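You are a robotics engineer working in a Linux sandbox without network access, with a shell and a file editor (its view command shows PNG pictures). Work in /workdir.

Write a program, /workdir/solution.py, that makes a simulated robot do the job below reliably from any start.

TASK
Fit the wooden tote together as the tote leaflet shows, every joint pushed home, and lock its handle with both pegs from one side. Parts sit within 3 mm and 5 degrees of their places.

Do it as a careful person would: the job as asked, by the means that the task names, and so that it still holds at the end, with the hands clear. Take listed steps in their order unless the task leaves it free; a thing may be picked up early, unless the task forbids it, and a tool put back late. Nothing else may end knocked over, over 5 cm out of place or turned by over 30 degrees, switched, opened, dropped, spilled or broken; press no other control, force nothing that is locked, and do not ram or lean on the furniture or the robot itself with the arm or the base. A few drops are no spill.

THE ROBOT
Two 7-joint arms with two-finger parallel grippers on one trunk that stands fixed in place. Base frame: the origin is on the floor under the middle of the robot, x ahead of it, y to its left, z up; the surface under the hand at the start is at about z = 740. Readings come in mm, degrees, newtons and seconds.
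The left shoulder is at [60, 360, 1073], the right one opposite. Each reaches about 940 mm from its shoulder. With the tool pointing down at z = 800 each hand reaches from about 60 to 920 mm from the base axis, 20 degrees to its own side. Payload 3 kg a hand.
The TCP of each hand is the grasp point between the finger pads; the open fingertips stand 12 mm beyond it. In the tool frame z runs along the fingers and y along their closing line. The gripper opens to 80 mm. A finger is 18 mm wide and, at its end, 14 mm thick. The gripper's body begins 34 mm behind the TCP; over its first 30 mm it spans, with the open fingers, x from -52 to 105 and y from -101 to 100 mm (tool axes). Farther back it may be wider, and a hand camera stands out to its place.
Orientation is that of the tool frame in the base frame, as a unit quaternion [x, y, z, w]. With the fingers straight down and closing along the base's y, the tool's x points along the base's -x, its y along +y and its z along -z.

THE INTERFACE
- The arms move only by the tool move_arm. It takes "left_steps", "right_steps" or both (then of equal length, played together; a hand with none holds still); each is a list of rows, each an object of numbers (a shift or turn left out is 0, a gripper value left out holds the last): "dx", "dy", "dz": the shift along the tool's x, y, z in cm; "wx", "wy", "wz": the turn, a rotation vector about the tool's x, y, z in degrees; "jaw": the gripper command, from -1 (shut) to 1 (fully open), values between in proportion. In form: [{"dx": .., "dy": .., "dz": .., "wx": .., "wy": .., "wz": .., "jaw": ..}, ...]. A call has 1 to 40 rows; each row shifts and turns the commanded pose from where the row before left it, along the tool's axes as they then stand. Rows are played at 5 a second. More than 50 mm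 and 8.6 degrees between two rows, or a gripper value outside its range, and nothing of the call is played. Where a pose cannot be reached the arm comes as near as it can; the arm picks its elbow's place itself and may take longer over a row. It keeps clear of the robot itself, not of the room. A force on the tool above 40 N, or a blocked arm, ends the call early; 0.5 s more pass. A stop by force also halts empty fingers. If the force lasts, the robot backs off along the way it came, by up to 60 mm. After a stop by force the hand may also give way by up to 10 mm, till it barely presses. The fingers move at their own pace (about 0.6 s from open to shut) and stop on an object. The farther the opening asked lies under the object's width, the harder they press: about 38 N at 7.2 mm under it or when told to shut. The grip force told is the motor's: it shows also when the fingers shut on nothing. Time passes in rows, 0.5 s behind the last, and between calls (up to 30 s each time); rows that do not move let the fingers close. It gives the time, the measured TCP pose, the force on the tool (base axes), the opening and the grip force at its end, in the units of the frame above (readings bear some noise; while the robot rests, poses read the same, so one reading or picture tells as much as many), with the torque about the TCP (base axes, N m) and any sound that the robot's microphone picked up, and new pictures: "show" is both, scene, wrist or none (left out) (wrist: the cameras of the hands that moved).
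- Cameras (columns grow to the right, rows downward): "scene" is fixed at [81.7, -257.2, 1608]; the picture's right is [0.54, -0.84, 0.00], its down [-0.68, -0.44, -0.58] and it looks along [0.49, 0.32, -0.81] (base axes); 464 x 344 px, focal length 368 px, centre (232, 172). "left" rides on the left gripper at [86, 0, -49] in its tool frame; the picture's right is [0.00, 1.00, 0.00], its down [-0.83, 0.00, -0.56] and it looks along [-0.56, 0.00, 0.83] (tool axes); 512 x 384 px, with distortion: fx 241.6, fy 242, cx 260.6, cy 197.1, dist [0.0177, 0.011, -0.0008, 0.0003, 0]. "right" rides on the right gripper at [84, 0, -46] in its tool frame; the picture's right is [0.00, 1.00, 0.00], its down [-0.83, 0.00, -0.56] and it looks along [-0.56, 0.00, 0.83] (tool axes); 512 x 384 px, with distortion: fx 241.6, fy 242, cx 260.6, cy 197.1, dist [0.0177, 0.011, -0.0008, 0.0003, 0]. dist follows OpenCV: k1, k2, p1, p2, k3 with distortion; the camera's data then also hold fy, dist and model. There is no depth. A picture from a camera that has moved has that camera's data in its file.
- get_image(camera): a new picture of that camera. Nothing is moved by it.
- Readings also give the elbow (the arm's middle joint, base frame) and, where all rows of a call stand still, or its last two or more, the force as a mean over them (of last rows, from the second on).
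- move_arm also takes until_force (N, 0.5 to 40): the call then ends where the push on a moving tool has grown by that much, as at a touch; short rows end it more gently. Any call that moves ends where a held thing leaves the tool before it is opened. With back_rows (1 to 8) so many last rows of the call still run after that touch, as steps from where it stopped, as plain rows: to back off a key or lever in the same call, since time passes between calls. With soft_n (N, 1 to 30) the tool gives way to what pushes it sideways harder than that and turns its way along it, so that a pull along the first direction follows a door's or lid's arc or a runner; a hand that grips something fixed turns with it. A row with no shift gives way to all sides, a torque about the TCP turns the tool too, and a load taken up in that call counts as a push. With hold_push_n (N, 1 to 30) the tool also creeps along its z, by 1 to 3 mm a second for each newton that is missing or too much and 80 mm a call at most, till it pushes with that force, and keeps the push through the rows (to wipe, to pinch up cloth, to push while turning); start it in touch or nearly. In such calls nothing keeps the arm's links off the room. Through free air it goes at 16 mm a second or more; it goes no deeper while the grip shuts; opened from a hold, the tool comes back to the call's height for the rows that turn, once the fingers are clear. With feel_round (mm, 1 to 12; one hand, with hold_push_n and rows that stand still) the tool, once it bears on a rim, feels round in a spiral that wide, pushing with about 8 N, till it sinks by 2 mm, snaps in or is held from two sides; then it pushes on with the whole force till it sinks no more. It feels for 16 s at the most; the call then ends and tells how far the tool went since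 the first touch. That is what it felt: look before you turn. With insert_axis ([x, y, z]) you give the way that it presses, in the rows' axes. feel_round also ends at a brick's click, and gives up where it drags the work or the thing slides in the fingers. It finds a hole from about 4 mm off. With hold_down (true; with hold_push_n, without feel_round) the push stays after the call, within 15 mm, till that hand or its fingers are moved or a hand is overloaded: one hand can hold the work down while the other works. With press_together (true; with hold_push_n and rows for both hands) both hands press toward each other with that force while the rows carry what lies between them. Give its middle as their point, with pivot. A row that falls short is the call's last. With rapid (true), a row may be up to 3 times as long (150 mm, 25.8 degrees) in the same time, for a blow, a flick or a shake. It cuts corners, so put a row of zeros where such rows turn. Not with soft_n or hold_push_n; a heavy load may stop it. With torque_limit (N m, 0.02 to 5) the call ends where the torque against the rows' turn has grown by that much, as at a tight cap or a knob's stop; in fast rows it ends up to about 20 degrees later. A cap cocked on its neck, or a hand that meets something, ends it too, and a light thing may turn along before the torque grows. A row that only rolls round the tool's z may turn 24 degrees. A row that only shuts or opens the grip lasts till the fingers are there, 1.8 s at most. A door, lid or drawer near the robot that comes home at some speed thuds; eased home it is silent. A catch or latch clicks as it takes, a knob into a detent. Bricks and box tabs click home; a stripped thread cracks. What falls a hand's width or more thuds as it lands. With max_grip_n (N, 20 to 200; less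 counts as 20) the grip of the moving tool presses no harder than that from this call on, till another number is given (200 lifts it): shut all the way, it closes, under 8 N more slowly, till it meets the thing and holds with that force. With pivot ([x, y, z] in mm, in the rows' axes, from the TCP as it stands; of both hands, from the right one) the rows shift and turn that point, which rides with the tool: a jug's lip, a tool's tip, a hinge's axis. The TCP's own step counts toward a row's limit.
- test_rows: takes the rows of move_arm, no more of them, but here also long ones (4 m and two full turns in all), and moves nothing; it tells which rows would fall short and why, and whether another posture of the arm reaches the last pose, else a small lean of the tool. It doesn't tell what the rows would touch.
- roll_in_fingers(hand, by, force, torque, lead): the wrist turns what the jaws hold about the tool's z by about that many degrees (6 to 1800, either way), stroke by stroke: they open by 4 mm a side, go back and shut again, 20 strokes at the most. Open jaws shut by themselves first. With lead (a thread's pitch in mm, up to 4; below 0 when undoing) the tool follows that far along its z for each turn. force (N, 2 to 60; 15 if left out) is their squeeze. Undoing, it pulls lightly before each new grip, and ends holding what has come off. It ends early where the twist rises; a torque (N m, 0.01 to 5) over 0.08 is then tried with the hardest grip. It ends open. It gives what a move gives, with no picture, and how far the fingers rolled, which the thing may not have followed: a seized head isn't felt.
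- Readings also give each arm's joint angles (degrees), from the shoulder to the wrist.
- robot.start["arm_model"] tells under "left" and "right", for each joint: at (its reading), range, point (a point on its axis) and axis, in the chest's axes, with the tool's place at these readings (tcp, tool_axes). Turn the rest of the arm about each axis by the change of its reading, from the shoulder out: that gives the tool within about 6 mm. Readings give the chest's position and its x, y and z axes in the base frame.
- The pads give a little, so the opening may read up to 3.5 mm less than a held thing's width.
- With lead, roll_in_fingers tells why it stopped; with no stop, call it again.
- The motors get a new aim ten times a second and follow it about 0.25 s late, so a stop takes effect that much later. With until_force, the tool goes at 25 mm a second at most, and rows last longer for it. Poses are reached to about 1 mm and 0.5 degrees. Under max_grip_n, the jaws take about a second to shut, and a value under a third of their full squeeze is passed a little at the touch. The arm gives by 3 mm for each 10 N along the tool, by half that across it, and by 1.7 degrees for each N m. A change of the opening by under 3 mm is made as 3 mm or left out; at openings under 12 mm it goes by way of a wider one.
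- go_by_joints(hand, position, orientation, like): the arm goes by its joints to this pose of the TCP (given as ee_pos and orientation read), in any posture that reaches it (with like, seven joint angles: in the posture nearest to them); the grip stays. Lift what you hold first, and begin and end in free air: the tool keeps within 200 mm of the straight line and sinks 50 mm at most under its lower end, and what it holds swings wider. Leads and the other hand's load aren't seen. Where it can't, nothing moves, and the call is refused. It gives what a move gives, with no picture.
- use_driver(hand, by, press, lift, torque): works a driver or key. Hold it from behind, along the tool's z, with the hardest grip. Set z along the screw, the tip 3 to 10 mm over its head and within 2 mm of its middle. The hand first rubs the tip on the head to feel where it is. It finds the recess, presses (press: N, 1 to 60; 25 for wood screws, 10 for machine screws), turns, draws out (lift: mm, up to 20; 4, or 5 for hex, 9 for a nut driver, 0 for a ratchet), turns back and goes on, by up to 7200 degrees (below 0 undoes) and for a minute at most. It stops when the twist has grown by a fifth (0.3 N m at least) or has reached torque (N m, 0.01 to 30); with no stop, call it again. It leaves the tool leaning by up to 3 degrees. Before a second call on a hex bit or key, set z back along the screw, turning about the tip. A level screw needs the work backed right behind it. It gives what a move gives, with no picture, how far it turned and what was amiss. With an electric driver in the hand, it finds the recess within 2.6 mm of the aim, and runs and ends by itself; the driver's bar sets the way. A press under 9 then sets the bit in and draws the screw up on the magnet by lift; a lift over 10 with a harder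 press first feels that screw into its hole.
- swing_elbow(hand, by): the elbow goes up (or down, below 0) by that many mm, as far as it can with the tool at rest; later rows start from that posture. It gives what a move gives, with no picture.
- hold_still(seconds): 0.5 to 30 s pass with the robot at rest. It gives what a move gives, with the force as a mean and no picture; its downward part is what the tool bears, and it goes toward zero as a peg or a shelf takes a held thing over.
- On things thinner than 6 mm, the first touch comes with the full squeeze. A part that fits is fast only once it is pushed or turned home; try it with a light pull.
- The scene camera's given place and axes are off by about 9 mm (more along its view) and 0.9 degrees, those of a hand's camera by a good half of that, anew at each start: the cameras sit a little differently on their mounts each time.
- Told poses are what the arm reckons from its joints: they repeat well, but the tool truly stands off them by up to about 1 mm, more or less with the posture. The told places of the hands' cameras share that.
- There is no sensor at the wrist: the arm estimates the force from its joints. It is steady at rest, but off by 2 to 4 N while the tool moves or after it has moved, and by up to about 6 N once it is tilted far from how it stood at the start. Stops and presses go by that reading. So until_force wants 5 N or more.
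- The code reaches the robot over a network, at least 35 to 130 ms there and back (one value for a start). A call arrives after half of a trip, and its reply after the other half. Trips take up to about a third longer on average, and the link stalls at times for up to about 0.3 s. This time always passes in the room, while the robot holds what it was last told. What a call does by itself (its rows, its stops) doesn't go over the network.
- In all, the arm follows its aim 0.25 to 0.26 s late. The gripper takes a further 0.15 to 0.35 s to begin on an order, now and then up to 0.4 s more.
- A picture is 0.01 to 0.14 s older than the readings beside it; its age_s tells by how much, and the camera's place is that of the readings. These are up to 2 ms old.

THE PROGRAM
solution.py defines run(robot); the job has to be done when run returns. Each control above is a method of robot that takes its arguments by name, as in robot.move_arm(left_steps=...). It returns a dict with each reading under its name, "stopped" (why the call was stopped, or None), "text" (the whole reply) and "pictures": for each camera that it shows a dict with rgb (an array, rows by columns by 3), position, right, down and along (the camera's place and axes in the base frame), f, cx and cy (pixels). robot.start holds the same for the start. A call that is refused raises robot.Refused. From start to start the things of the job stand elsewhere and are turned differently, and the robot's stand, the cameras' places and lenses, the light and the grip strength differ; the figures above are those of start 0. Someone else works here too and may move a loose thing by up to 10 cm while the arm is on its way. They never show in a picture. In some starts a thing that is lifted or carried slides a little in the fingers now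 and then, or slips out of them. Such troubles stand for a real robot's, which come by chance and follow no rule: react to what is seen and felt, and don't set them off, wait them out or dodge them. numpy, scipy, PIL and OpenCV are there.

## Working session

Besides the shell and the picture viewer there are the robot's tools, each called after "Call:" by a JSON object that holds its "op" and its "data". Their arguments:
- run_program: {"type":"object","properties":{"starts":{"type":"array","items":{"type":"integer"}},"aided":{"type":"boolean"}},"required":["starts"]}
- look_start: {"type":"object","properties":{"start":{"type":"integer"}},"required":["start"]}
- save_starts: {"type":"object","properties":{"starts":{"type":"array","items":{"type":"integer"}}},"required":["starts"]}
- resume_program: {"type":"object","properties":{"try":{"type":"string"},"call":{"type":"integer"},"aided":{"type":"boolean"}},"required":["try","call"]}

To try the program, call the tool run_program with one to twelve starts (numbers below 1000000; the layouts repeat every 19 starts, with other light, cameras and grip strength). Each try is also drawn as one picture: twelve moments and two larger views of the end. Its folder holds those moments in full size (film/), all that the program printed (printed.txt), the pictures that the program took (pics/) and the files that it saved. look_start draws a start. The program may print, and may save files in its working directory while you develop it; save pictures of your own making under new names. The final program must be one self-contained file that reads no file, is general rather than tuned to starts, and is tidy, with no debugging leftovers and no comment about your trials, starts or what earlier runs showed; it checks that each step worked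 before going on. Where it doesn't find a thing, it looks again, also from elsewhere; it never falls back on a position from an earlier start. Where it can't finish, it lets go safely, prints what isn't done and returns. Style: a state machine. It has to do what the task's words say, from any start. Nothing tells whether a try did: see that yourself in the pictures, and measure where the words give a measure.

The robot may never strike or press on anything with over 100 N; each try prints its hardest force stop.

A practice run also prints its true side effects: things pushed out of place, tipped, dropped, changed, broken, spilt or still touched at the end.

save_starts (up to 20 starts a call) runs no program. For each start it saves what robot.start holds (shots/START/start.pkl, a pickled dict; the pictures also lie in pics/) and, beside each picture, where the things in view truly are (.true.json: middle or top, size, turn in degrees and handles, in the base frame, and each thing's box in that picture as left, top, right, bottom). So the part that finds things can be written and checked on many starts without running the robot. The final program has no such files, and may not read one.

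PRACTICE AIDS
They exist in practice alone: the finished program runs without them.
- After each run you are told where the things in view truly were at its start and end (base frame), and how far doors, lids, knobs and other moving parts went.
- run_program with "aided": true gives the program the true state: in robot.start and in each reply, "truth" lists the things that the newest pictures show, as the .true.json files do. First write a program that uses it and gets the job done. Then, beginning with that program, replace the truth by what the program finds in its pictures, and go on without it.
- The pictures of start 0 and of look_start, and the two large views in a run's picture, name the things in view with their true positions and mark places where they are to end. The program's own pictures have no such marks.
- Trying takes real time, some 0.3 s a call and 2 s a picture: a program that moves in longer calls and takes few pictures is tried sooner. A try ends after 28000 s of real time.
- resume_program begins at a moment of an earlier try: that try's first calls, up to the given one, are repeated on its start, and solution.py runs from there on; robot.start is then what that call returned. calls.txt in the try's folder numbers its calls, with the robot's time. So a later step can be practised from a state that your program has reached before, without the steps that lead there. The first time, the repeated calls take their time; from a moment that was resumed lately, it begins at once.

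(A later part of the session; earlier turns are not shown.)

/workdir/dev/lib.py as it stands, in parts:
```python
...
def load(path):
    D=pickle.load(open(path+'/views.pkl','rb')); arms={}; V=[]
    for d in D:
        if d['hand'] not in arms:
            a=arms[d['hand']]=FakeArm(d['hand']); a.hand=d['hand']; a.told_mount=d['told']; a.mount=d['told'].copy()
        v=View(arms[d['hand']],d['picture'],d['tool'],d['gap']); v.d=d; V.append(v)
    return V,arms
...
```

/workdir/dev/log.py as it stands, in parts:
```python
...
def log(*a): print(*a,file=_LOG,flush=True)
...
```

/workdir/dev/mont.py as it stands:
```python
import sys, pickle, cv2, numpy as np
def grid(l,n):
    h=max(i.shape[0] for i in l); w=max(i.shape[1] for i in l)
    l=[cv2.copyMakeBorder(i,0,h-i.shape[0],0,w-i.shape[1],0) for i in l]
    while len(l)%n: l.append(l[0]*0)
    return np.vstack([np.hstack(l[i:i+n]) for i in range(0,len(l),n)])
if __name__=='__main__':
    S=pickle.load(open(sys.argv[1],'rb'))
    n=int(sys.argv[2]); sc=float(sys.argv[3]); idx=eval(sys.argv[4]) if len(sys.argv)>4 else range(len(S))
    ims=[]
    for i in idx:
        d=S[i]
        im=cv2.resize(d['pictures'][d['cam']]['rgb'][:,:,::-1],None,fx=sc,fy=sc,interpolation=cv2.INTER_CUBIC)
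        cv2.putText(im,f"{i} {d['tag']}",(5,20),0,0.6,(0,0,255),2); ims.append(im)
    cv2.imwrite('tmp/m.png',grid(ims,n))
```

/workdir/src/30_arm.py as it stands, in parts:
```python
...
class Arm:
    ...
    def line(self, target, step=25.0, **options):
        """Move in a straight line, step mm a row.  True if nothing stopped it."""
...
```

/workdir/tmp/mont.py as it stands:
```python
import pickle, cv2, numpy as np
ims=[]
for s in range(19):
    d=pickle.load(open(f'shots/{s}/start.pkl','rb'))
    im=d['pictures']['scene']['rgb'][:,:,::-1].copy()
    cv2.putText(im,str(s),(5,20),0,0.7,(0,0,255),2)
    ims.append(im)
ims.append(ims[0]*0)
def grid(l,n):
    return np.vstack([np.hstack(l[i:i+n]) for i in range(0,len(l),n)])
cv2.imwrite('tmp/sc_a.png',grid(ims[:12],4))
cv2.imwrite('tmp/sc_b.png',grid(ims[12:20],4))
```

Call:
{"op": "run_program", "data": {"starts": [0,2,3,5,7,8,9,11,13,15,17,18]}}

```text
start 0: the program ran to its end; ended at 27 s after 15 calls; force stops 0; side effects: none; picture: runs/008_start0/film.png
truly, at the start (base frame, mm): tote floor middle [545.0, 138.0, 749.0], turned -162.0 degrees; tote end middle [641.0, 558.0, 819.0], turned -26.0 degrees; tote side middle [651.0, -138.0, 788.0], turned -87.0 degrees; tote divider middle [595.0, 465.0, 788.0], turned -26.0 degrees; locking peg middle [466.0, -100.0, 760.0], turned 88.0 degrees; tote end middle [618.0, 511.0, 819.0], turned -26.0 degrees; tote side middle [703.0, -136.0, 788.0], turned -87.0 degrees; tote divider middle [572.0, 420.0, 788.0], turned -26.0 degrees; locking peg middle [465.0, -149.0, 760.0], turned 88.0 degrees; tote lid middle [759.0, 242.0, 756.0], turned 6.0 degrees; tote handle middle [776.0, -18.0, 755.0], turned 90.0 degrees; wing nut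 middle [559.0, -380.0, 752.0], turned 110.0 degrees; round spacer middle [632.0, -385.0, 750.0], turned 90.0 degrees; round spacer middle [702.0, -385.0, 750.0], turned 90.0 degrees; short board stand middle [677.0, -137.0, 758.0], turned 3.0 degrees; wing nut middle [559.0, -455.0, 752.0], turned 110.0 degrees
truly, at the end (base frame, mm): tote floor middle [545.0, 138.0, 749.0], turned -162.0 degrees; tote end middle [641.0, 558.0, 819.0], turned -26.0 degrees; tote side middle [651.0, -138.0, 788.0], turned -87.0 degrees; tote divider middle [595.0, 465.0, 788.0], turned -26.0 degrees; locking peg middle [466.0, -100.0, 760.0], turned 88.0 degrees; tote end middle [618.0, 511.0, 819.0], turned -26.0 degrees; tote side middle [703.0, -136.0, 788.0], turned -87.0 degrees; tote divider middle [572.0, 420.0, 788.0], turned -26.0 degrees; locking peg middle [465.0, -149.0, 760.0], turned 88.0 degrees; tote lid middle [759.0, 242.0, 756.0], turned 6.0 degrees; tote handle middle [776.0, -18.0, 755.0], turned 90.0 degrees; wing nut middle [559.0, -380.0, 752.0], turned 110.0 degrees; wing nut middle [559.0, -455.0, 752.0], turned 110.0 degrees; round spacer middle [632.0, -385.0, 750.0], turned 90.0 degrees; long board stand middle [607.0, 489.0, 758.0], turned -116.0 degrees; round spacer middle [632.0, -455.0, 750.0], turned 90.0 degrees

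start 2: the program ran to its end; ended at 27 s after 15 calls; force stops 0; side effects: none; picture: runs/008_start2/film.png
truly, at the start (base frame, mm): tote floor middle [440.0, 216.0, 749.0], turned 27.0 degrees; tote end middle [607.0, 651.0, 819.0], turned -21.0 degrees; tote side middle [644.0, -5.0, 788.0], turned -88.0 degrees; tote divider middle [570.0, 554.0, 788.0], turned -21.0 degrees; locking peg middle [496.0, 10.0, 760.0], turned 74.0 degrees; tote end middle [589.0, 603.0, 819.0], turned -21.0 degrees; tote side middle [696.0, -4.0, 788.0], turned -88.0 degrees; tote divider middle [552.0, 508.0, 788.0], turned -21.0 degrees; locking peg middle [482.0, -37.0, 760.0], turned 74.0 degrees; tote lid middle [736.0, 364.0, 756.0], turned -28.0 degrees; tote handle middle [761.0, 24.0, 755.0], turned -93.0 degrees; wing nut middle [559.0, -280.0, 752.0], turned 110.0 degrees; round spacer middle [632.0, -285.0, 750.0], turned 90.0 degrees; round spacer middle [702.0, -285.0, 750.0], turned 90.0 degrees; peg rest middle [492.0, -15.0, 750.0], turned -106.0 degrees; wing nut middle [559.0, -355.0, 752.0], turned 110.0 degrees
truly, at the end (base frame, mm): tote floor middle [440.0, 216.0, 749.0], turned 27.0 degrees; tote end middle [607.0, 651.0, 819.0], turned -21.0 degrees; tote side middle [644.0, -5.0, 788.0], turned -88.0 degrees; tote divider middle [570.0, 554.0, 788.0], turned -21.0 degrees; locking peg middle [496.0, 10.0, 760.0], turned 74.0 degrees; tote end middle [589.0, 603.0, 819.0], turned -21.0 degrees; tote side middle [696.0, -4.0, 788.0], turned -88.0 degrees; tote divider middle [552.0, 508.0, 788.0], turned -21.0 degrees; locking peg middle [482.0, -37.0, 760.0], turned 74.0 degrees; tote lid middle [736.0, 364.0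, 756.0], turned -28.0 degrees; tote handle middle [761.0, 24.0, 755.0], turned -93.0 degrees; wing nut middle [559.0, -355.0, 752.0], turned 110.0 degrees; wing nut middle [559.0, -280.0, 752.0], turned 110.0 degrees; round spacer middle [632.0, -355.0, 750.0], turned 90.0 degrees; round spacer middle [632.0, -285.0, 750.0], turned 90.0 degrees; long board stand middle [580.0, 580.0, 758.0], turned -111.0 degrees

start 3: the program ran to its end; ended at 26 s after 15 calls; force stops 0; side effects: none; picture: runs/008_start3/film.png
truly, at the start (base frame, mm): tote floor middle [594.0, 193.0, 749.0], turned -85.0 degrees; tote end middle [655.0, 546.0, 819.0], turned 11.0 degrees; tote side middle [658.0, -154.0, 788.0], turned -91.0 degrees; tote divider middle [674.0, 444.0, 788.0], turned 11.0 degrees; locking peg middle [579.0, -81.0, 760.0], turned 53.0 degrees; tote end middle [665.0, 495.0, 819.0], turned 11.0 degrees; tote side middle [710.0, -155.0, 788.0], turned -91.0 degrees; tote divider middle [683.0, 394.0, 788.0], turned 11.0 degrees; locking peg middle [550.0, -120.0, 760.0], turned 53.0 degrees; tote lid middle [744.0, 260.0, 756.0], turned -3.0 degrees; tote handle middle [793.0, -31.0, 755.0], turned -92.0 degrees; peg rest middle [567.0, -103.0, 750.0], turned -127.0 degrees; wing nut middle [559.0, -380.0, 752.0], turned 110.0 degrees; short board stand middle [684.0, -155.0, 758.0], turned -1.0 degrees; round spacer middle [632.0, -385.0, 750.0], turned 90.0 degrees; tote leaflet middle [947.0, 184.0, 873.0], turned -91.0 degrees
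truly, at the end (base frame, mm): tote floor middle [594.0, 193.0, 749.0], turned -85.0 degrees; tote end middle [655.0, 546.0, 819.0], turned 11.0 degrees; tote side middle [658.0, -154.0, 788.0], turned -91.0 degrees; tote divider middle [674.0, 444.0, 788.0], turned 11.0 degrees; locking peg middle [579.0, -81.0, 760.0], turned 53.0 degrees; tote end middle [665.0, 495.0, 819.0], turned 11.0 degrees; tote side middle [710.0, -155.0, 788.0], turned -91.0 degrees; tote divider middle [683.0, 394.0, 788.0], turned 11.0 degrees; locking peg middle [550.0, -120.0, 760.0], turned 53.0 degrees; tote lid middle [744.0, 260.0, 756.0], turned -3.0 degrees; tote handle middle [793.0, -31.0, 755.0], turned -92.0 degrees; wing nut middle [559.0, -380.0, 752.0], turned 110.0 degrees; wing nut middle [559.0, -455.0, 752.0], turned 110.0 degrees; round spacer middle [632.0, -385.0, 750.0], turned 90.0 degrees; round spacer middle [632.0, -455.0, 750.0], turned 90.0 degrees; long board stand middle [669.0, 470.0, 758.0], turned -79.0 degrees

start 5: the program ran to its end; ended at 25 s after 15 calls; force stops 0; side effects: none; picture: runs/008_start5/film.png
truly, at the start (base frame, mm): tote floor middle [585.0, 161.0, 749.0], turned 29.0 degrees; tote end middle [672.0, 570.0, 819.0], turned -21.0 degrees; tote side middle [708.0, -29.0, 788.0], turned -84.0 degrees; tote divider middle [634.0, 473.0, 788.0], turned -21.0 degrees; locking peg middle [621.0, -109.0, 760.0], turned 65.0 degrees; tote end middle [653.0, 521.0, 819.0], turned -21.0 degrees; tote side middle [760.0, -24.0, 788.0], turned -84.0 degrees; tote divider middle [616.0, 426.0, 788.0], turned -21.0 degrees; locking peg middle [600.0, -154.0, 760.0], turned 65.0 degrees; tote lid middle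 [810.0, 394.0, 756.0], turned 179.0 degrees; tote handle middle [851.0, -106.0, 755.0], turned 86.0 degrees; peg rest middle [613.0, -133.0, 750.0], turned -115.0 degrees; wing nut middle [609.0, -380.0, 752.0], turned 110.0 degrees; round spacer middle [682.0, -385.0, 750.0], turned 90.0 degrees; wing nut middle [609.0, -455.0, 752.0], turned 110.0 degrees; short board stand middle [734.0, -27.0, 758.0], turned 6.0 degrees
truly, at the end (base frame, mm): tote floor middle [585.0, 161.0, 749.0], turned 29.0 degrees; tote end middle [672.0, 570.0, 819.0], turned -21.0 degrees; tote side middle [708.0, -29.0, 788.0], turned -84.0 degrees; tote divider middle [634.0, 473.0, 788.0], turned -21.0 degrees; locking peg middle [621.0, -109.0, 760.0], turned 65.0 degrees; tote end middle [653.0, 521.0, 819.0], turned -21.0 degrees; tote side middle [760.0, -24.0, 788.0], turned -84.0 degrees; tote divider middle [616.0, 426.0, 788.0], turned -21.0 degrees; locking peg middle [600.0, -154.0, 760.0], turned 65.0 degrees; tote lid middle [810.0, 394.0, 756.0], turned 179.0 degrees; tote handle middle [851.0, -106.0, 755.0], turned 86.0 degrees; wing nut middle [609.0, -380.0, 752.0], turned 110.0 degrees; wing nut middle [609.0, -455.0, 752.0], turned 110.0 degrees; long board stand middle [644.0, 498.0, 758.0], turned -111.0 degrees; round spacer middle [682.0, -385.0, 750.0], turned 90.0 degrees; round spacer middle [682.0, -455.0, 750.0], turned 90.0 degrees

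start 7: the program ran to its end; ended at 26 s after 15 calls; force stops 0; side effects: none; picture: runs/008_start7/film.png
truly, at the start (base frame, mm): tote floor middle [499.0, 98.0, 749.0], turned -66.0 degrees; tote end middle [600.0, 444.0, 819.0], turned -33.0 degrees; tote side middle [655.0, -191.0, 788.0], turned -83.0 degrees; tote divider middle [544.0, 356.0, 788.0], turned -33.0 degrees; locking peg middle [467.0, -143.0, 760.0], turned 81.0 degrees; tote end middle [572.0, 400.0, 819.0], turned -33.0 degrees; tote side middle [707.0, -185.0, 788.0], turned -83.0 degrees; tote divider middle [517.0, 314.0, 788.0], turned -33.0 degrees; locking peg middle [460.0, -191.0, 760.0], turned 81.0 degrees; tote lid middle [745.0, 122.0, 756.0], turned 60.0 degrees; tote handle middle [789.0, -90.0, 755.0], turned -90.0 degrees; long board stand middle [558.0, 379.0, 758.0], turned -123.0 degrees; peg rest middle [466.0, -167.0, 750.0], turned -99.0 degrees; short board stand middle [681.0, -188.0, 758.0], turned 7.0 degrees; wing nut middle [559.0, -480.0, 752.0], turned 110.0 degrees; round spacer middle [632.0, -485.0, 750.0], turned 90.0 degrees
truly, at the end (base frame, mm): tote floor middle [499.0, 98.0, 749.0], turned -66.0 degrees; tote end middle [600.0, 444.0, 819.0], turned -33.0 degrees; tote side middle [655.0, -191.0, 788.0], turned -83.0 degrees; tote divider middle [544.0, 356.0, 788.0], turned -33.0 degrees; locking peg middle [467.0, -143.0, 760.0], turned 81.0 degrees; tote end middle [572.0, 400.0, 819.0], turned -33.0 degrees; tote side middle [707.0, -185.0, 788.0], turned -83.0 degrees; tote divider middle [517.0, 314.0, 788.0], turned -33.0 degrees; locking peg middle [460.0, -191.0, 760.0], turned 81.0 degrees; tote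 lid middle [745.0, 122.0, 756.0], turned 60.0 degrees; tote handle middle [789.0, -90.0, 755.0], turned -90.0 degrees; long board stand middle [558.0, 379.0, 758.0], turned -123.0 degrees; wing nut middle [559.0, -480.0, 752.0], turned 110.0 degrees; peg rest middle [466.0, -167.0, 750.0], turned -99.0 degrees; wing nut middle [559.0, -555.0, 752.0], turned 110.0 degrees; round spacer middle [632.0, -485.0, 750.0], turned 90.0 degrees

start 8: the program ran to its end; ended at 26 s after 15 calls; force stops 0; side effects: none; picture: runs/008_start8/film.png
truly, at the start (base frame, mm): tote floor middle [600.0, 164.0, 749.0], turned 47.0 degrees; tote end middle [646.0, 514.0, 819.0], turned -19.0 degrees; tote side middle [696.0, -153.0, 788.0], turned -91.0 degrees; tote divider middle [612.0, 416.0, 788.0], turned -19.0 degrees; locking peg middle [519.0, -82.0, 760.0], turned 72.0 degrees; tote end middle [629.0, 465.0, 819.0], turned -19.0 degrees; tote side middle [748.0, -154.0, 788.0], turned -91.0 degrees; tote divider middle [595.0, 369.0, 788.0], turned -19.0 degrees; locking peg middle [504.0, -128.0, 760.0], turned 72.0 degrees; tote lid middle [805.0, 346.0, 756.0], turned -5.0 degrees; tote handle middle [818.0, -38.0, 755.0], turned -89.0 degrees; long board stand middle [620.0, 441.0, 758.0], turned -109.0 degrees; peg rest middle [514.0, -106.0, 750.0], turned -108.0 degrees; short board stand middle [722.0, -153.0, 758.0], turned -1.0 degrees; wing nut middle [609.0, -430.0, 752.0], turned 110.0 degrees; tote leaflet middle [989.0, 31.0, 873.0], turned -90.0 degrees
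truly, at the end (base frame, mm): tote floor middle [600.0, 164.0, 749.0], turned 47.0 degrees; tote end middle [646.0, 514.0, 819.0], turned -19.0 degrees; tote side middle [696.0, -153.0, 788.0], turned -91.0 degrees; tote divider middle [612.0, 416.0, 788.0], turned -19.0 degrees; locking peg middle [519.0, -82.0, 760.0], turned 72.0 degrees; tote end middle [629.0, 465.0, 819.0], turned -19.0 degrees; tote side middle [748.0, -154.0, 788.0], turned -91.0 degrees; tote divider middle [595.0, 369.0, 788.0], turned -19.0 degrees; locking peg middle [504.0, -128.0, 760.0], turned 72.0 degrees; tote lid middle [805.0, 346.0, 756.0], turned -5.0 degrees; tote handle middle [818.0, -38.0, 755.0], turned -89.0 degrees; wing nut middle [609.0, -430.0, 752.0], turned 110.0 degrees; long board stand middle [620.0, 441.0, 758.0], turned -109.0 degrees; wing nut middle [609.0, -505.0, 752.0], turned 110.0 degrees; peg rest middle [514.0, -106.0, 750.0], turned -108.0 degrees; round spacer middle [682.0, -435.0, 750.0], turned 90.0 degrees

start 9: the program ran to its end; ended at 26 s after 15 calls; force stops 0; side effects: none; picture: runs/008_start9/film.png
truly, at the start (base frame, mm): tote floor middle [495.0, 185.0, 749.0], turned -5.0 degrees; tote end middle [639.0, 511.0, 819.0], turned 5.0 degrees; tote side middle [641.0, -120.0, 788.0], turned -90.0 degrees; tote divider middle [647.0, 408.0, 788.0], turned 5.0 degrees; locking peg middle [515.0, -43.0, 760.0], turned 70.0 degrees; tote end middle [643.0, 460.0, 819.0], turned 5.0 degrees; tote side middle [693.0, -120.0, 788.0], turned -90.0 degrees; tote divider middle [652.0, 358.0, 788.0], turned 5.0 degrees; locking peg middle [498.0, -89.0, 760.0], turned 70.0 degrees; tote lid middle [757.0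, 163.0, 756.0], turned -33.0 degrees; tote handle middle [784.0, -69.0, 755.0], turned 100.0 degrees; round spacer middle [632.0, -385.0, 750.0], turned 90.0 degrees; short board stand middle [667.0, -120.0, 758.0], turned 0.0 degrees; wing nut middle [559.0, -380.0, 752.0], turned 110.0 degrees; round spacer middle [702.0, -385.0, 750.0], turned 90.0 degrees; round spacer middle [632.0, -455.0, 750.0], turned 90.0 degrees
truly, at the end (base frame, mm): tote floor middle [495.0, 185.0, 749.0], turned -5.0 degrees; tote end middle [639.0, 511.0, 819.0], turned 5.0 degrees; tote side middle [641.0, -120.0, 788.0], turned -90.0 degrees; tote divider middle [647.0, 408.0, 788.0], turned 5.0 degrees; locking peg middle [515.0, -43.0, 760.0], turned 70.0 degrees; tote end middle [643.0, 460.0, 819.0], turned 5.0 degrees; tote side middle [693.0, -120.0, 788.0], turned -90.0 degrees; tote divider middle [652.0, 358.0, 788.0], turned 5.0 degrees; locking peg middle [498.0, -89.0, 760.0], turned 70.0 degrees; tote lid middle [757.0, 163.0, 756.0], turned -33.0 degrees; tote handle middle [784.0, -69.0, 755.0], turned 100.0 degrees; wing nut middle [559.0, -380.0, 752.0], turned 110.0 degrees; wing nut middle [559.0, -455.0, 752.0], turned 110.0 degrees; round spacer middle [632.0, -385.0, 750.0], turned 90.0 degrees; long board stand middle [645.0, 435.0, 758.0], turned -85.0 degrees; round spacer middle [632.0, -455.0, 750.0], turned 90.0 degrees

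start 11: the program ran to its end; ended at 26 s after 15 calls; force stops 0; side effects: none; picture: runs/008_start11/film.png
truly, at the start (base frame, mm): tote floor middle [624.0, 83.0, 749.0], turned -89.0 degrees; tote end middle [609.0, 436.0, 819.0], turned 26.0 degrees; tote side middle [700.0, -224.0, 788.0], turned -112.0 degrees; tote divider middle [654.0, 343.0, 788.0], turned 26.0 degrees; locking peg middle [519.0, -197.0, 760.0], turned 97.0 degrees; tote end middle [631.0, 389.0, 819.0], turned 26.0 degrees; tote side middle [748.0, -243.0, 788.0], turned -112.0 degrees; tote divider middle [676.0, 298.0, 788.0], turned 26.0 degrees; locking peg middle [525.0, -246.0, 760.0], turned 97.0 degrees; tote lid middle [774.0, 142.0, 756.0], turned -17.0 degrees; tote handle middle [444.0, 66.0, 755.0], turned -70.0 degrees; peg rest middle [525.0, -221.0, 750.0], turned -83.0 degrees; long board stand middle [642.0, 367.0, 758.0], turned -64.0 degrees; wing nut middle [559.0, -480.0, 752.0], turned 110.0 degrees; round spacer middle [632.0, -485.0, 750.0], turned 90.0 degrees; wing nut middle [559.0, -555.0, 752.0], turned 110.0 degrees
truly, at the end (base frame, mm): tote floor middle [624.0, 83.0, 749.0], turned -89.0 degrees; tote end middle [609.0, 436.0, 819.0], turned 26.0 degrees; tote side middle [700.0, -224.0, 788.0], turned -112.0 degrees; tote divider middle [654.0, 343.0, 788.0], turned 26.0 degrees; locking peg middle [519.0, -197.0, 760.0], turned 97.0 degrees; tote end middle [631.0, 389.0, 819.0], turned 26.0 degrees; tote side middle [748.0, -243.0, 788.0], turned -112.0 degrees; tote divider middle [676.0, 298.0, 788.0], turned 26.0 degrees; locking peg middle [525.0, -246.0, 760.0], turned 97.0 degrees; tote lid middle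 [774.0, 142.0, 756.0], turned -17.0 degrees; tote handle middle [444.0, 66.0, 755.0], turned -70.0 degrees; peg rest middle [525.0, -221.0, 750.0], turned -83.0 degrees; wing nut middle [559.0, -480.0, 752.0], turned 110.0 degrees; long board stand middle [642.0, 367.0, 758.0], turned -64.0 degrees; wing nut middle [559.0, -555.0, 752.0], turned 110.0 degrees; round spacer middle [632.0, -485.0, 750.0], turned 90.0 degrees

start 13: the program ran to its end; ended at 25 s after 15 calls; force stops 0; side effects: none; picture: runs/008_start13/film.png
truly, at the start (base frame, mm): tote floor middle [529.0, 172.0, 749.0], turned -146.0 degrees; tote end middle [646.0, 535.0, 819.0], turned 18.0 degrees; tote side middle [652.0, -161.0, 788.0], turned -96.0 degrees; tote divider middle [678.0, 436.0, 788.0], turned 18.0 degrees; locking peg middle [566.0, -158.0, 760.0], turned 72.0 degrees; tote end middle [662.0, 486.0, 819.0], turned 18.0 degrees; tote side middle [704.0, -167.0, 788.0], turned -96.0 degrees; tote divider middle [693.0, 388.0, 788.0], turned 18.0 degrees; locking peg middle [551.0, -205.0, 760.0], turned 72.0 degrees; tote lid middle [761.0, 211.0, 756.0], turned -13.0 degrees; tote handle middle [792.0, -25.0, 755.0], turned -85.0 degrees; peg rest middle [562.0, -183.0, 750.0], turned -108.0 degrees; wing nut middle [559.0, -380.0, 752.0], turned 110.0 degrees; short board stand middle [678.0, -164.0, 758.0], turned -6.0 degrees; round spacer middle [632.0, -385.0, 750.0], turned 90.0 degrees; wing nut middle [559.0, -455.0, 752.0], turned 110.0 degrees
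truly, at the end (base frame, mm): tote floor middle [529.0, 172.0, 749.0], turned -146.0 degrees; tote end middle [646.0, 535.0, 819.0], turned 18.0 degrees; tote side middle [652.0, -161.0, 788.0], turned -96.0 degrees; tote divider middle [678.0, 436.0, 788.0], turned 18.0 degrees; locking peg middle [566.0, -158.0, 760.0], turned 72.0 degrees; tote end middle [662.0, 486.0, 819.0], turned 18.0 degrees; tote side middle [704.0, -167.0, 788.0], turned -96.0 degrees; tote divider middle [693.0, 388.0, 788.0], turned 18.0 degrees; locking peg middle [551.0, -205.0, 760.0], turned 72.0 degrees; tote lid middle [761.0, 211.0, 756.0], turned -13.0 degrees; tote handle middle [792.0, -25.0, 755.0], turned -85.0 degrees; wing nut middle [559.0, -380.0, 752.0], turned 110.0 degrees; wing nut middle [559.0, -455.0, 752.0], turned 110.0 degrees; round spacer middle [632.0, -385.0, 750.0], turned 90.0 degrees; peg rest middle [562.0, -183.0, 750.0], turned -108.0 degrees; round spacer middle [632.0, -455.0, 750.0], turned 90.0 degrees

start 15: the program ran to its end; ended at 25 s after 15 calls; force stops 0; side effects: none; picture: runs/008_start15/film.png
truly, at the start (base frame, mm): tote floor middle [700.0, 171.0, 749.0], turned -90.0 degrees; tote end middle [648.0, 501.0, 819.0], turned -33.0 degrees; tote side middle [705.0, -154.0, 788.0], turned -93.0 degrees; tote divider middle [592.0, 413.0, 788.0], turned -33.0 degrees; locking peg middle [597.0, -109.0, 760.0], turned 79.0 degrees; tote end middle [620.0, 457.0, 819.0], turned -33.0 degrees; tote side middle [757.0, -156.0, 788.0], turned -93.0 degrees; tote divider middle [565.0, 371.0, 788.0], turned -33.0 degrees; locking peg middle [587.0, -157.0, 760.0], turned 79.0 degrees; tote lid middle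 [832.0, 240.0, 756.0], turned 0.0 degrees; tote handle middle [503.0, 61.0, 755.0], turned -88.0 degrees; peg rest middle [595.0, -133.0, 750.0], turned -101.0 degrees; wing nut middle [609.0, -380.0, 752.0], turned 110.0 degrees; short board stand middle [731.0, -155.0, 758.0], turned -3.0 degrees; round spacer middle [682.0, -385.0, 750.0], turned 90.0 degrees; wing nut middle [609.0, -455.0, 752.0], turned 110.0 degrees
truly, at the end (base frame, mm): tote floor middle [700.0, 171.0, 749.0], turned -90.0 degrees; tote side middle [705.0, -154.0, 788.0], turned -93.0 degrees; locking peg middle [597.0, -109.0, 760.0], turned 79.0 degrees; tote side middle [757.0, -156.0, 788.0], turned -93.0 degrees; tote divider middle [565.0, 371.0, 788.0], turned -33.0 degrees; locking peg middle [587.0, -157.0, 760.0], turned 79.0 degrees; tote lid middle [832.0, 240.0, 756.0], turned 0.0 degrees; tote handle middle [503.0, 61.0, 755.0], turned -88.0 degrees; wing nut middle [609.0, -380.0, 752.0], turned 110.0 degrees; long board stand middle [607.0, 436.0, 758.0], turned -123.0 degrees; wing nut middle [609.0, -455.0, 752.0], turned 110.0 degrees; round spacer middle [682.0, -385.0, 750.0], turned 90.0 degrees; round spacer middle [682.0, -455.0, 750.0], turned 90.0 degrees; peg rest middle [595.0, -133.0, 750.0], turned -101.0 degrees

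start 17: the program ran to its end; ended at 26 s after 15 calls; force stops 0; side effects: none; picture: runs/008_start17/film.png
truly, at the start (base frame, mm): tote floor middle [527.0, 167.0, 749.0], turned 97.0 degrees; tote end middle [610.0, 503.0, 819.0], turned -23.0 degrees; tote side middle [658.0, -145.0, 788.0], turned -87.0 degrees; tote divider middle [570.0, 408.0, 788.0], turned -23.0 degrees; locking peg middle [464.0, -51.0, 760.0], turned 59.0 degrees; tote end middle [590.0, 456.0, 819.0], turned -23.0 degrees; tote side middle [710.0, -142.0, 788.0], turned -87.0 degrees; tote divider middle [551.0, 361.0, 788.0], turned -23.0 degrees; locking peg middle [439.0, -93.0, 760.0], turned 59.0 degrees; tote lid middle [754.0, 235.0, 756.0], turned -6.0 degrees; tote handle middle [781.0, -116.0, 755.0], turned -83.0 degrees; wing nut middle [559.0, -380.0, 752.0], turned 110.0 degrees; long board stand middle [581.0, 432.0, 758.0], turned -113.0 degrees; round spacer middle [632.0, -385.0, 750.0], turned 90.0 degrees; wing nut middle [559.0, -455.0, 752.0], turned 110.0 degrees; peg rest middle [454.0, -73.0, 750.0], turned -121.0 degrees
truly, at the end (base frame, mm): tote floor middle [527.0, 167.0, 749.0], turned 97.0 degrees; tote end middle [610.0, 503.0, 819.0], turned -23.0 degrees; tote side middle [658.0, -145.0, 788.0], turned -87.0 degrees; tote divider middle [570.0, 408.0, 788.0], turned -23.0 degrees; locking peg middle [464.0, -51.0, 760.0], turned 59.0 degrees; tote end middle [590.0, 456.0, 819.0], turned -23.0 degrees; tote side middle [710.0, -142.0, 788.0], turned -87.0 degrees; tote divider middle [551.0, 361.0, 788.0], turned -23.0 degrees; locking peg middle [439.0, -93.0, 760.0], turned 59.0 degrees; tote lid middle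 [754.0, 235.0, 756.0], turned -6.0 degrees; tote handle middle [781.0, -116.0, 755.0], turned -83.0 degrees; wing nut middle [559.0, -380.0, 752.0], turned 110.0 degrees; long board stand middle [581.0, 432.0, 758.0], turned -113.0 degrees; wing nut middle [559.0, -455.0, 752.0], turned 110.0 degrees; round spacer middle [632.0, -385.0, 750.0], turned 90.0 degrees; round spacer middle [632.0, -455.0, 750.0], turned 90.0 degrees

start 18: the program ran to its end; ended at 26 s after 15 calls; force stops 0; side effects: none; picture: runs/008_start18/film.png
truly, at the start (base frame, mm): tote floor middle [546.0, 217.0, 749.0], turned -164.0 degrees; tote end middle [604.0, 528.0, 819.0], turned 2.0 degrees; tote side middle [654.0, -130.0, 788.0], turned -88.0 degrees; tote divider middle [608.0, 424.0, 788.0], turned 2.0 degrees; locking peg middle [543.0, -85.0, 760.0], turned 86.0 degrees; tote end middle [606.0, 476.0, 819.0], turned 2.0 degrees; tote side middle [706.0, -129.0, 788.0], turned -88.0 degrees; tote divider middle [610.0, 374.0, 788.0], turned 2.0 degrees; locking peg middle [540.0, -134.0, 760.0], turned 86.0 degrees; tote lid middle [779.0, 329.0, 756.0], turned 1.0 degrees; tote handle middle [790.0, -4.0, 755.0], turned -96.0 degrees; short board stand middle [680.0, -129.0, 758.0], turned 2.0 degrees; peg rest middle [544.0, -110.0, 750.0], turned -94.0 degrees; round spacer middle [632.0, -385.0, 750.0], turned 90.0 degrees; round spacer middle [702.0, -385.0, 750.0], turned 90.0 degrees; wing nut middle [559.0, -380.0, 752.0], turned 110.0 degrees
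truly, at the end (base frame, mm): tote floor middle [546.0, 217.0, 749.0], turned -164.0 degrees; tote end middle [604.0, 528.0, 819.0], turned 2.0 degrees; tote side middle [654.0, -130.0, 788.0], turned -88.0 degrees; tote divider middle [608.0, 424.0, 788.0], turned 2.0 degrees; locking peg middle [543.0, -85.0, 760.0], turned 86.0 degrees; tote end middle [606.0, 476.0, 819.0], turned 2.0 degrees; tote side middle [706.0, -129.0, 788.0], turned -88.0 degrees; tote divider middle [610.0, 374.0, 788.0], turned 2.0 degrees; locking peg middle [540.0, -134.0, 760.0], turned 86.0 degrees; tote lid middle [779.0, 329.0, 756.0], turned 1.0 degrees; tote handle middle [790.0, -4.0, 755.0], turned -96.0 degrees; wing nut middle [559.0, -380.0, 752.0], turned 110.0 degrees; wing nut middle [559.0, -455.0, 752.0], turned 110.0 degrees; long board stand middle [607.0, 451.0, 758.0], turned -88.0 degrees; round spacer middle [632.0, -385.0, 750.0], turned 90.0 degrees; round spacer middle [632.0, -455.0, 750.0], turned 90.0 degrees
```

```bash
cd /workdir/dev && cat > t1.py <<'E'
from lib import *
ims=[]
for s in (0,2,3,5,7,8,9,11,13,15,17,18):
    V,_=load(f'../runs/008_start{s}')
    im=np.full((330,330,3),30,np.uint8); meds=[]
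    for v in V[2:]:
        rgb=cv2.blur(v.rgb,(3,3)).reshape(-1,3).astype(float); L=np.log(rgb+4); a=L[:,0]-L[:,1]; b=L[:,2]-L[:,1]
        t=(a<0)&(a>-0.4)&(b<0.1); ma,mb=np.median(a[t]),np.median(b[t]); meds.append((ma,mb,np.median(rgb[t,1])))
        flat=(cv2.morphologyEx(cv2.blur(v.rgb,(3,3)),cv2.MORPH_GRADIENT,np.ones((5,5))).max(2)<22).ravel()
        x=((a-ma+0.6)*160).clip(0,329).astype(int); y=((0.9-(b-mb))*160).clip(0,329).astype(int)
        im[y[flat],x[flat]]=rgb[flat][:,::-1]
    for k in np.arange(-.5,1.5,.5): cv2.line(im,(int((k+.6)*160),0),(int((k+.6)*160),329),(90,90,90)); cv2.line(im,(0,int((.9-k+.5)*160)),(329,int((.9-k+.5)*160)),(90,90,90))
    ims.append(im); m=np.array(meds); print(s,m[0],m[3],m[:,2].min(),m[:,2].max())
cv2.imwrite('../tmp/m.png',grid(ims,4))
E
python t1.py
```

```text
0 [ -0.04  -0.16 153.  ] [ -0.06  -0.14 156.  ] 135.0 167.0
2 [ -0.07  -0.11 161.  ] [ -0.11  -0.07 159.  ] 155.0 172.0
3 [ -0.01  -0.15 151.  ] [ -0.03  -0.13 169.  ] 140.0 178.0
5 [ -0.06  -0.07 185.  ] [ -0.07  -0.1  185.  ] 162.0 188.0
7 [ -0.03  -0.18 134.  ] [ -0.07  -0.16 113.  ] 113.0 147.0
8 [ -0.11  -0.06 152.  ] [ -0.12  -0.06 141.  ] 131.0 164.0
9 [ -0.12  -0.12 148.  ] [ -0.05  -0.14 166.  ] 148.0 193.0
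11 [ -0.04  -0.11 172.  ] [ -0.1   -0.06 160.  ] 149.0 209.0
13 [ -0.06  -0.13 169.  ] [ -0.13  -0.06 179.  ] 152.0 200.0
15 [ -0.06  -0.1  174.  ] [ -0.07  -0.13 164.  ] 151.0 189.0
17 [ -0.04  -0.14 132.  ] [ -0.06  -0.1  152.  ] 126.0 163.0
18 [ -0.04  -0.16 143.  ] [ -0.02  -0.16 160.  ] 137.0 172.0
```

View /workdir/tmp/m.png

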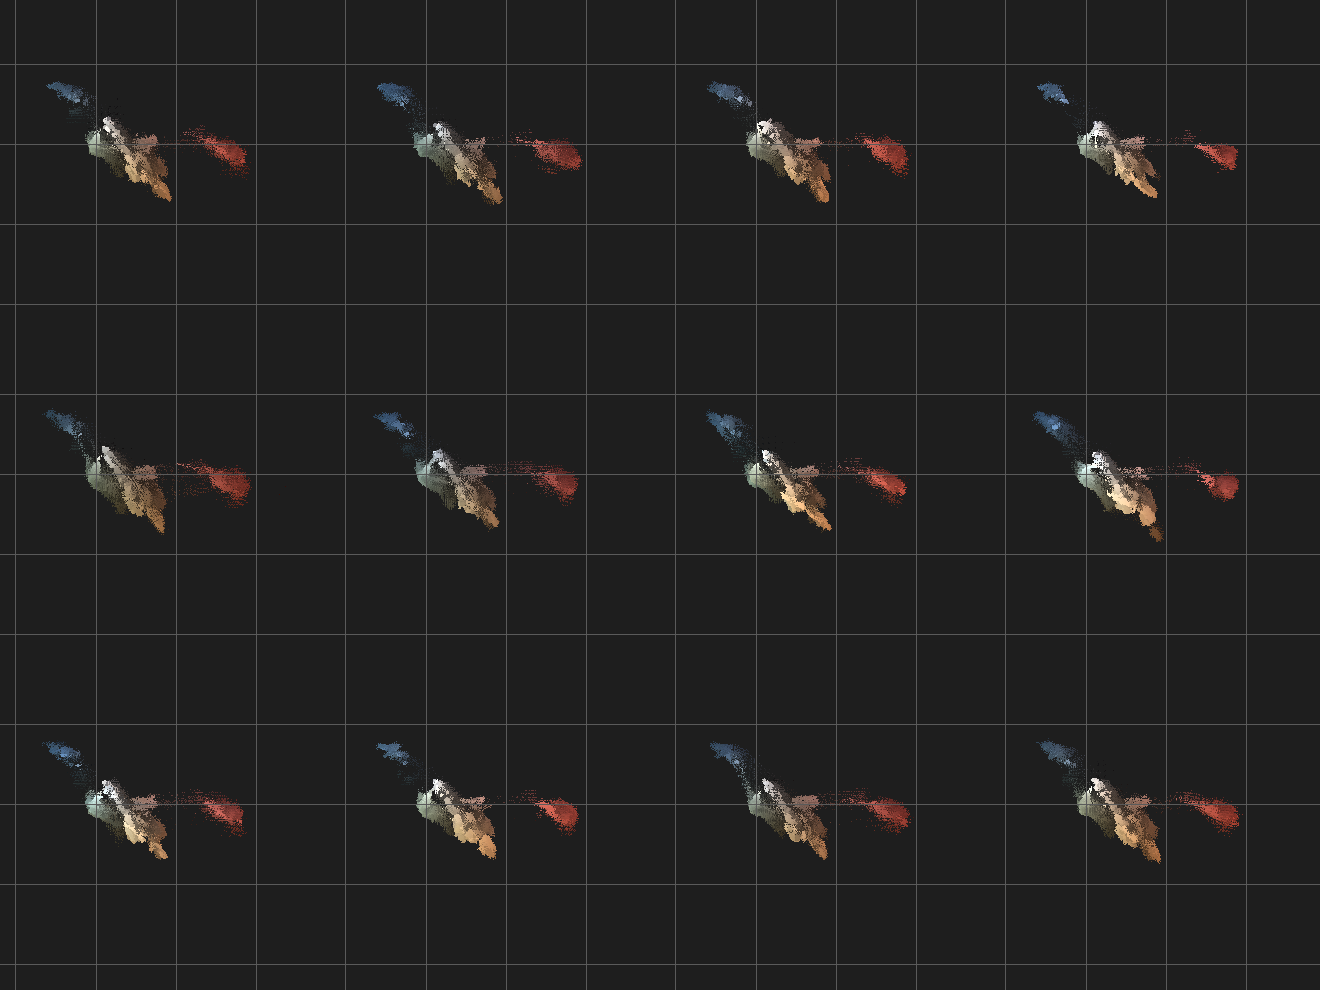

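```bash
cd /workdir/dev && ls ../shots/0 ../shots/0/pics; python - <<'E'
import json,glob
for f in glob.glob('/workdir/shots/3/pics/*left.true.json'):
    d=json.load(open(f)); print(type(d), (d if isinstance(d,list) else d.get('things',d))[:2] if isinstance(d,list) else str(d)[:900])
E
```

```text
../shots/0:
pics
start.pkl

../shots/0/pics:
000_left.json
000_left.png
000_left.true.json
000_right.json
000_right.png
000_right.true.json
000_scene.json
000_scene.png
000_scene.true.json
<class 'dict'> {'time_s': 0.0, 'things': [{'name': 'tote floor', 'centre': [594.0, 193.0, 749.0], 'size': [260.0, 140.0, 18.0], 'yaw': -85.0, 'tilt': 0, 'foot_top_z': [740.0, 758.0], 'box': [102, -4, 376, 133]}, {'name': 'tote end', 'centre': [655.0, 546.0, 819.0], 'size': [140.0, 18.0, 152.0], 'yaw': 11.0, 'tilt': 0, 'foot_top_z': [743.0, 895.0]}, {'name': 'tote side', 'centre': [658.0, -154.0, 788.0], 'size': [260.0, 12.0, 56.0], 'yaw': -91.0, 'tilt': 0, 'foot_top_z': [760.0, 816.0], 'box': [-8, 115, 74, 145]}, {'name': 'tote divider', 'centre': [674.0, 444.0, 788.0], 'size': [140.0, 12.0, 56.0], 'yaw': 11.0, 'tilt': 0, 'foot_top_z': [760.0, 816.0], 'box': [432, 67, 519, 204]}, {'name': 'locking peg', 'centre': [579.0, -81.0, 760.0], 'size': [18.0, 18.0, 80.0], 'yaw': 53.0, 'tilt': 90, 'foot_top_z': [750.0, 770.0], 'box': [-15, 1, -9, 22]}, {'name': 'tote end', 'centre': [665.0, 495.0, 819.0], 'size'
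```

```bash
cd /workdir/dev && cat > t2.py <<'E'
from lib import *
PAINTS = {"table": [(0, 0, 0), (0.05, -0.1, -0.6)], "blue": [(-0.18, 0.32, -0.4), (-0.08, 0.18, -1.0)], "red": [(0.75, -0.07, -0.8)],
          "orange": [(0.37, -0.27, -0.1),(0.42,-0.3,-0.5)], "pine": [(0.19, -0.12, 0.2), (0.22, -0.2, -0.15)], "brown": [(0.33, -0.08, -0.7),(0.3,-0.12,-1.2)], "white": [(0.07, 0.1, 0.3)]}
COL={"table":(0,110,0),"blue":(255,0,0),"red":(0,0,255),"orange":(0,140,255),"pine":(120,255,255),"brown":(30,50,100),"white":(255,255,255)}
def paints(v):
    L=np.log(cv2.blur(v.rgb,(2,2)).astype(np.float32)+4)
    t=np.dstack([L[...,0]-L[...,1],L[...,2]-L[...,1],L[...,1]])
    g=(t[...,0]<0.02)&(t[...,0]>-0.3)&(t[...,1]<-0.02)&(t[...,2]>4.2)
    t-=np.median(t[g],0)
    d=np.array([np.min([np.linalg.norm((t-p)*(1,1,0.2),axis=2) for p in ps],0) for ps in PAINTS.values()])
    return d.argmin(0)
ims=[]
for s,i in ((0,2),(3,3),(5,5),(7,2),(7,3),(9,6),(11,3),(13,5)):
    V,_=load(f'../runs/008_start{s}'); v=V[i]
    ims+= [v.rgb[:,:,::-1], np.array(list(COL.values()),np.uint8)[paints(v)]]
cv2.imwrite('../tmp/m.png',cv2.resize(grid(ims,4),None,fx=.85,fy=.85,interpolation=cv2.INTER_AREA))
E
python t2.py
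```

```text
(no output)
```

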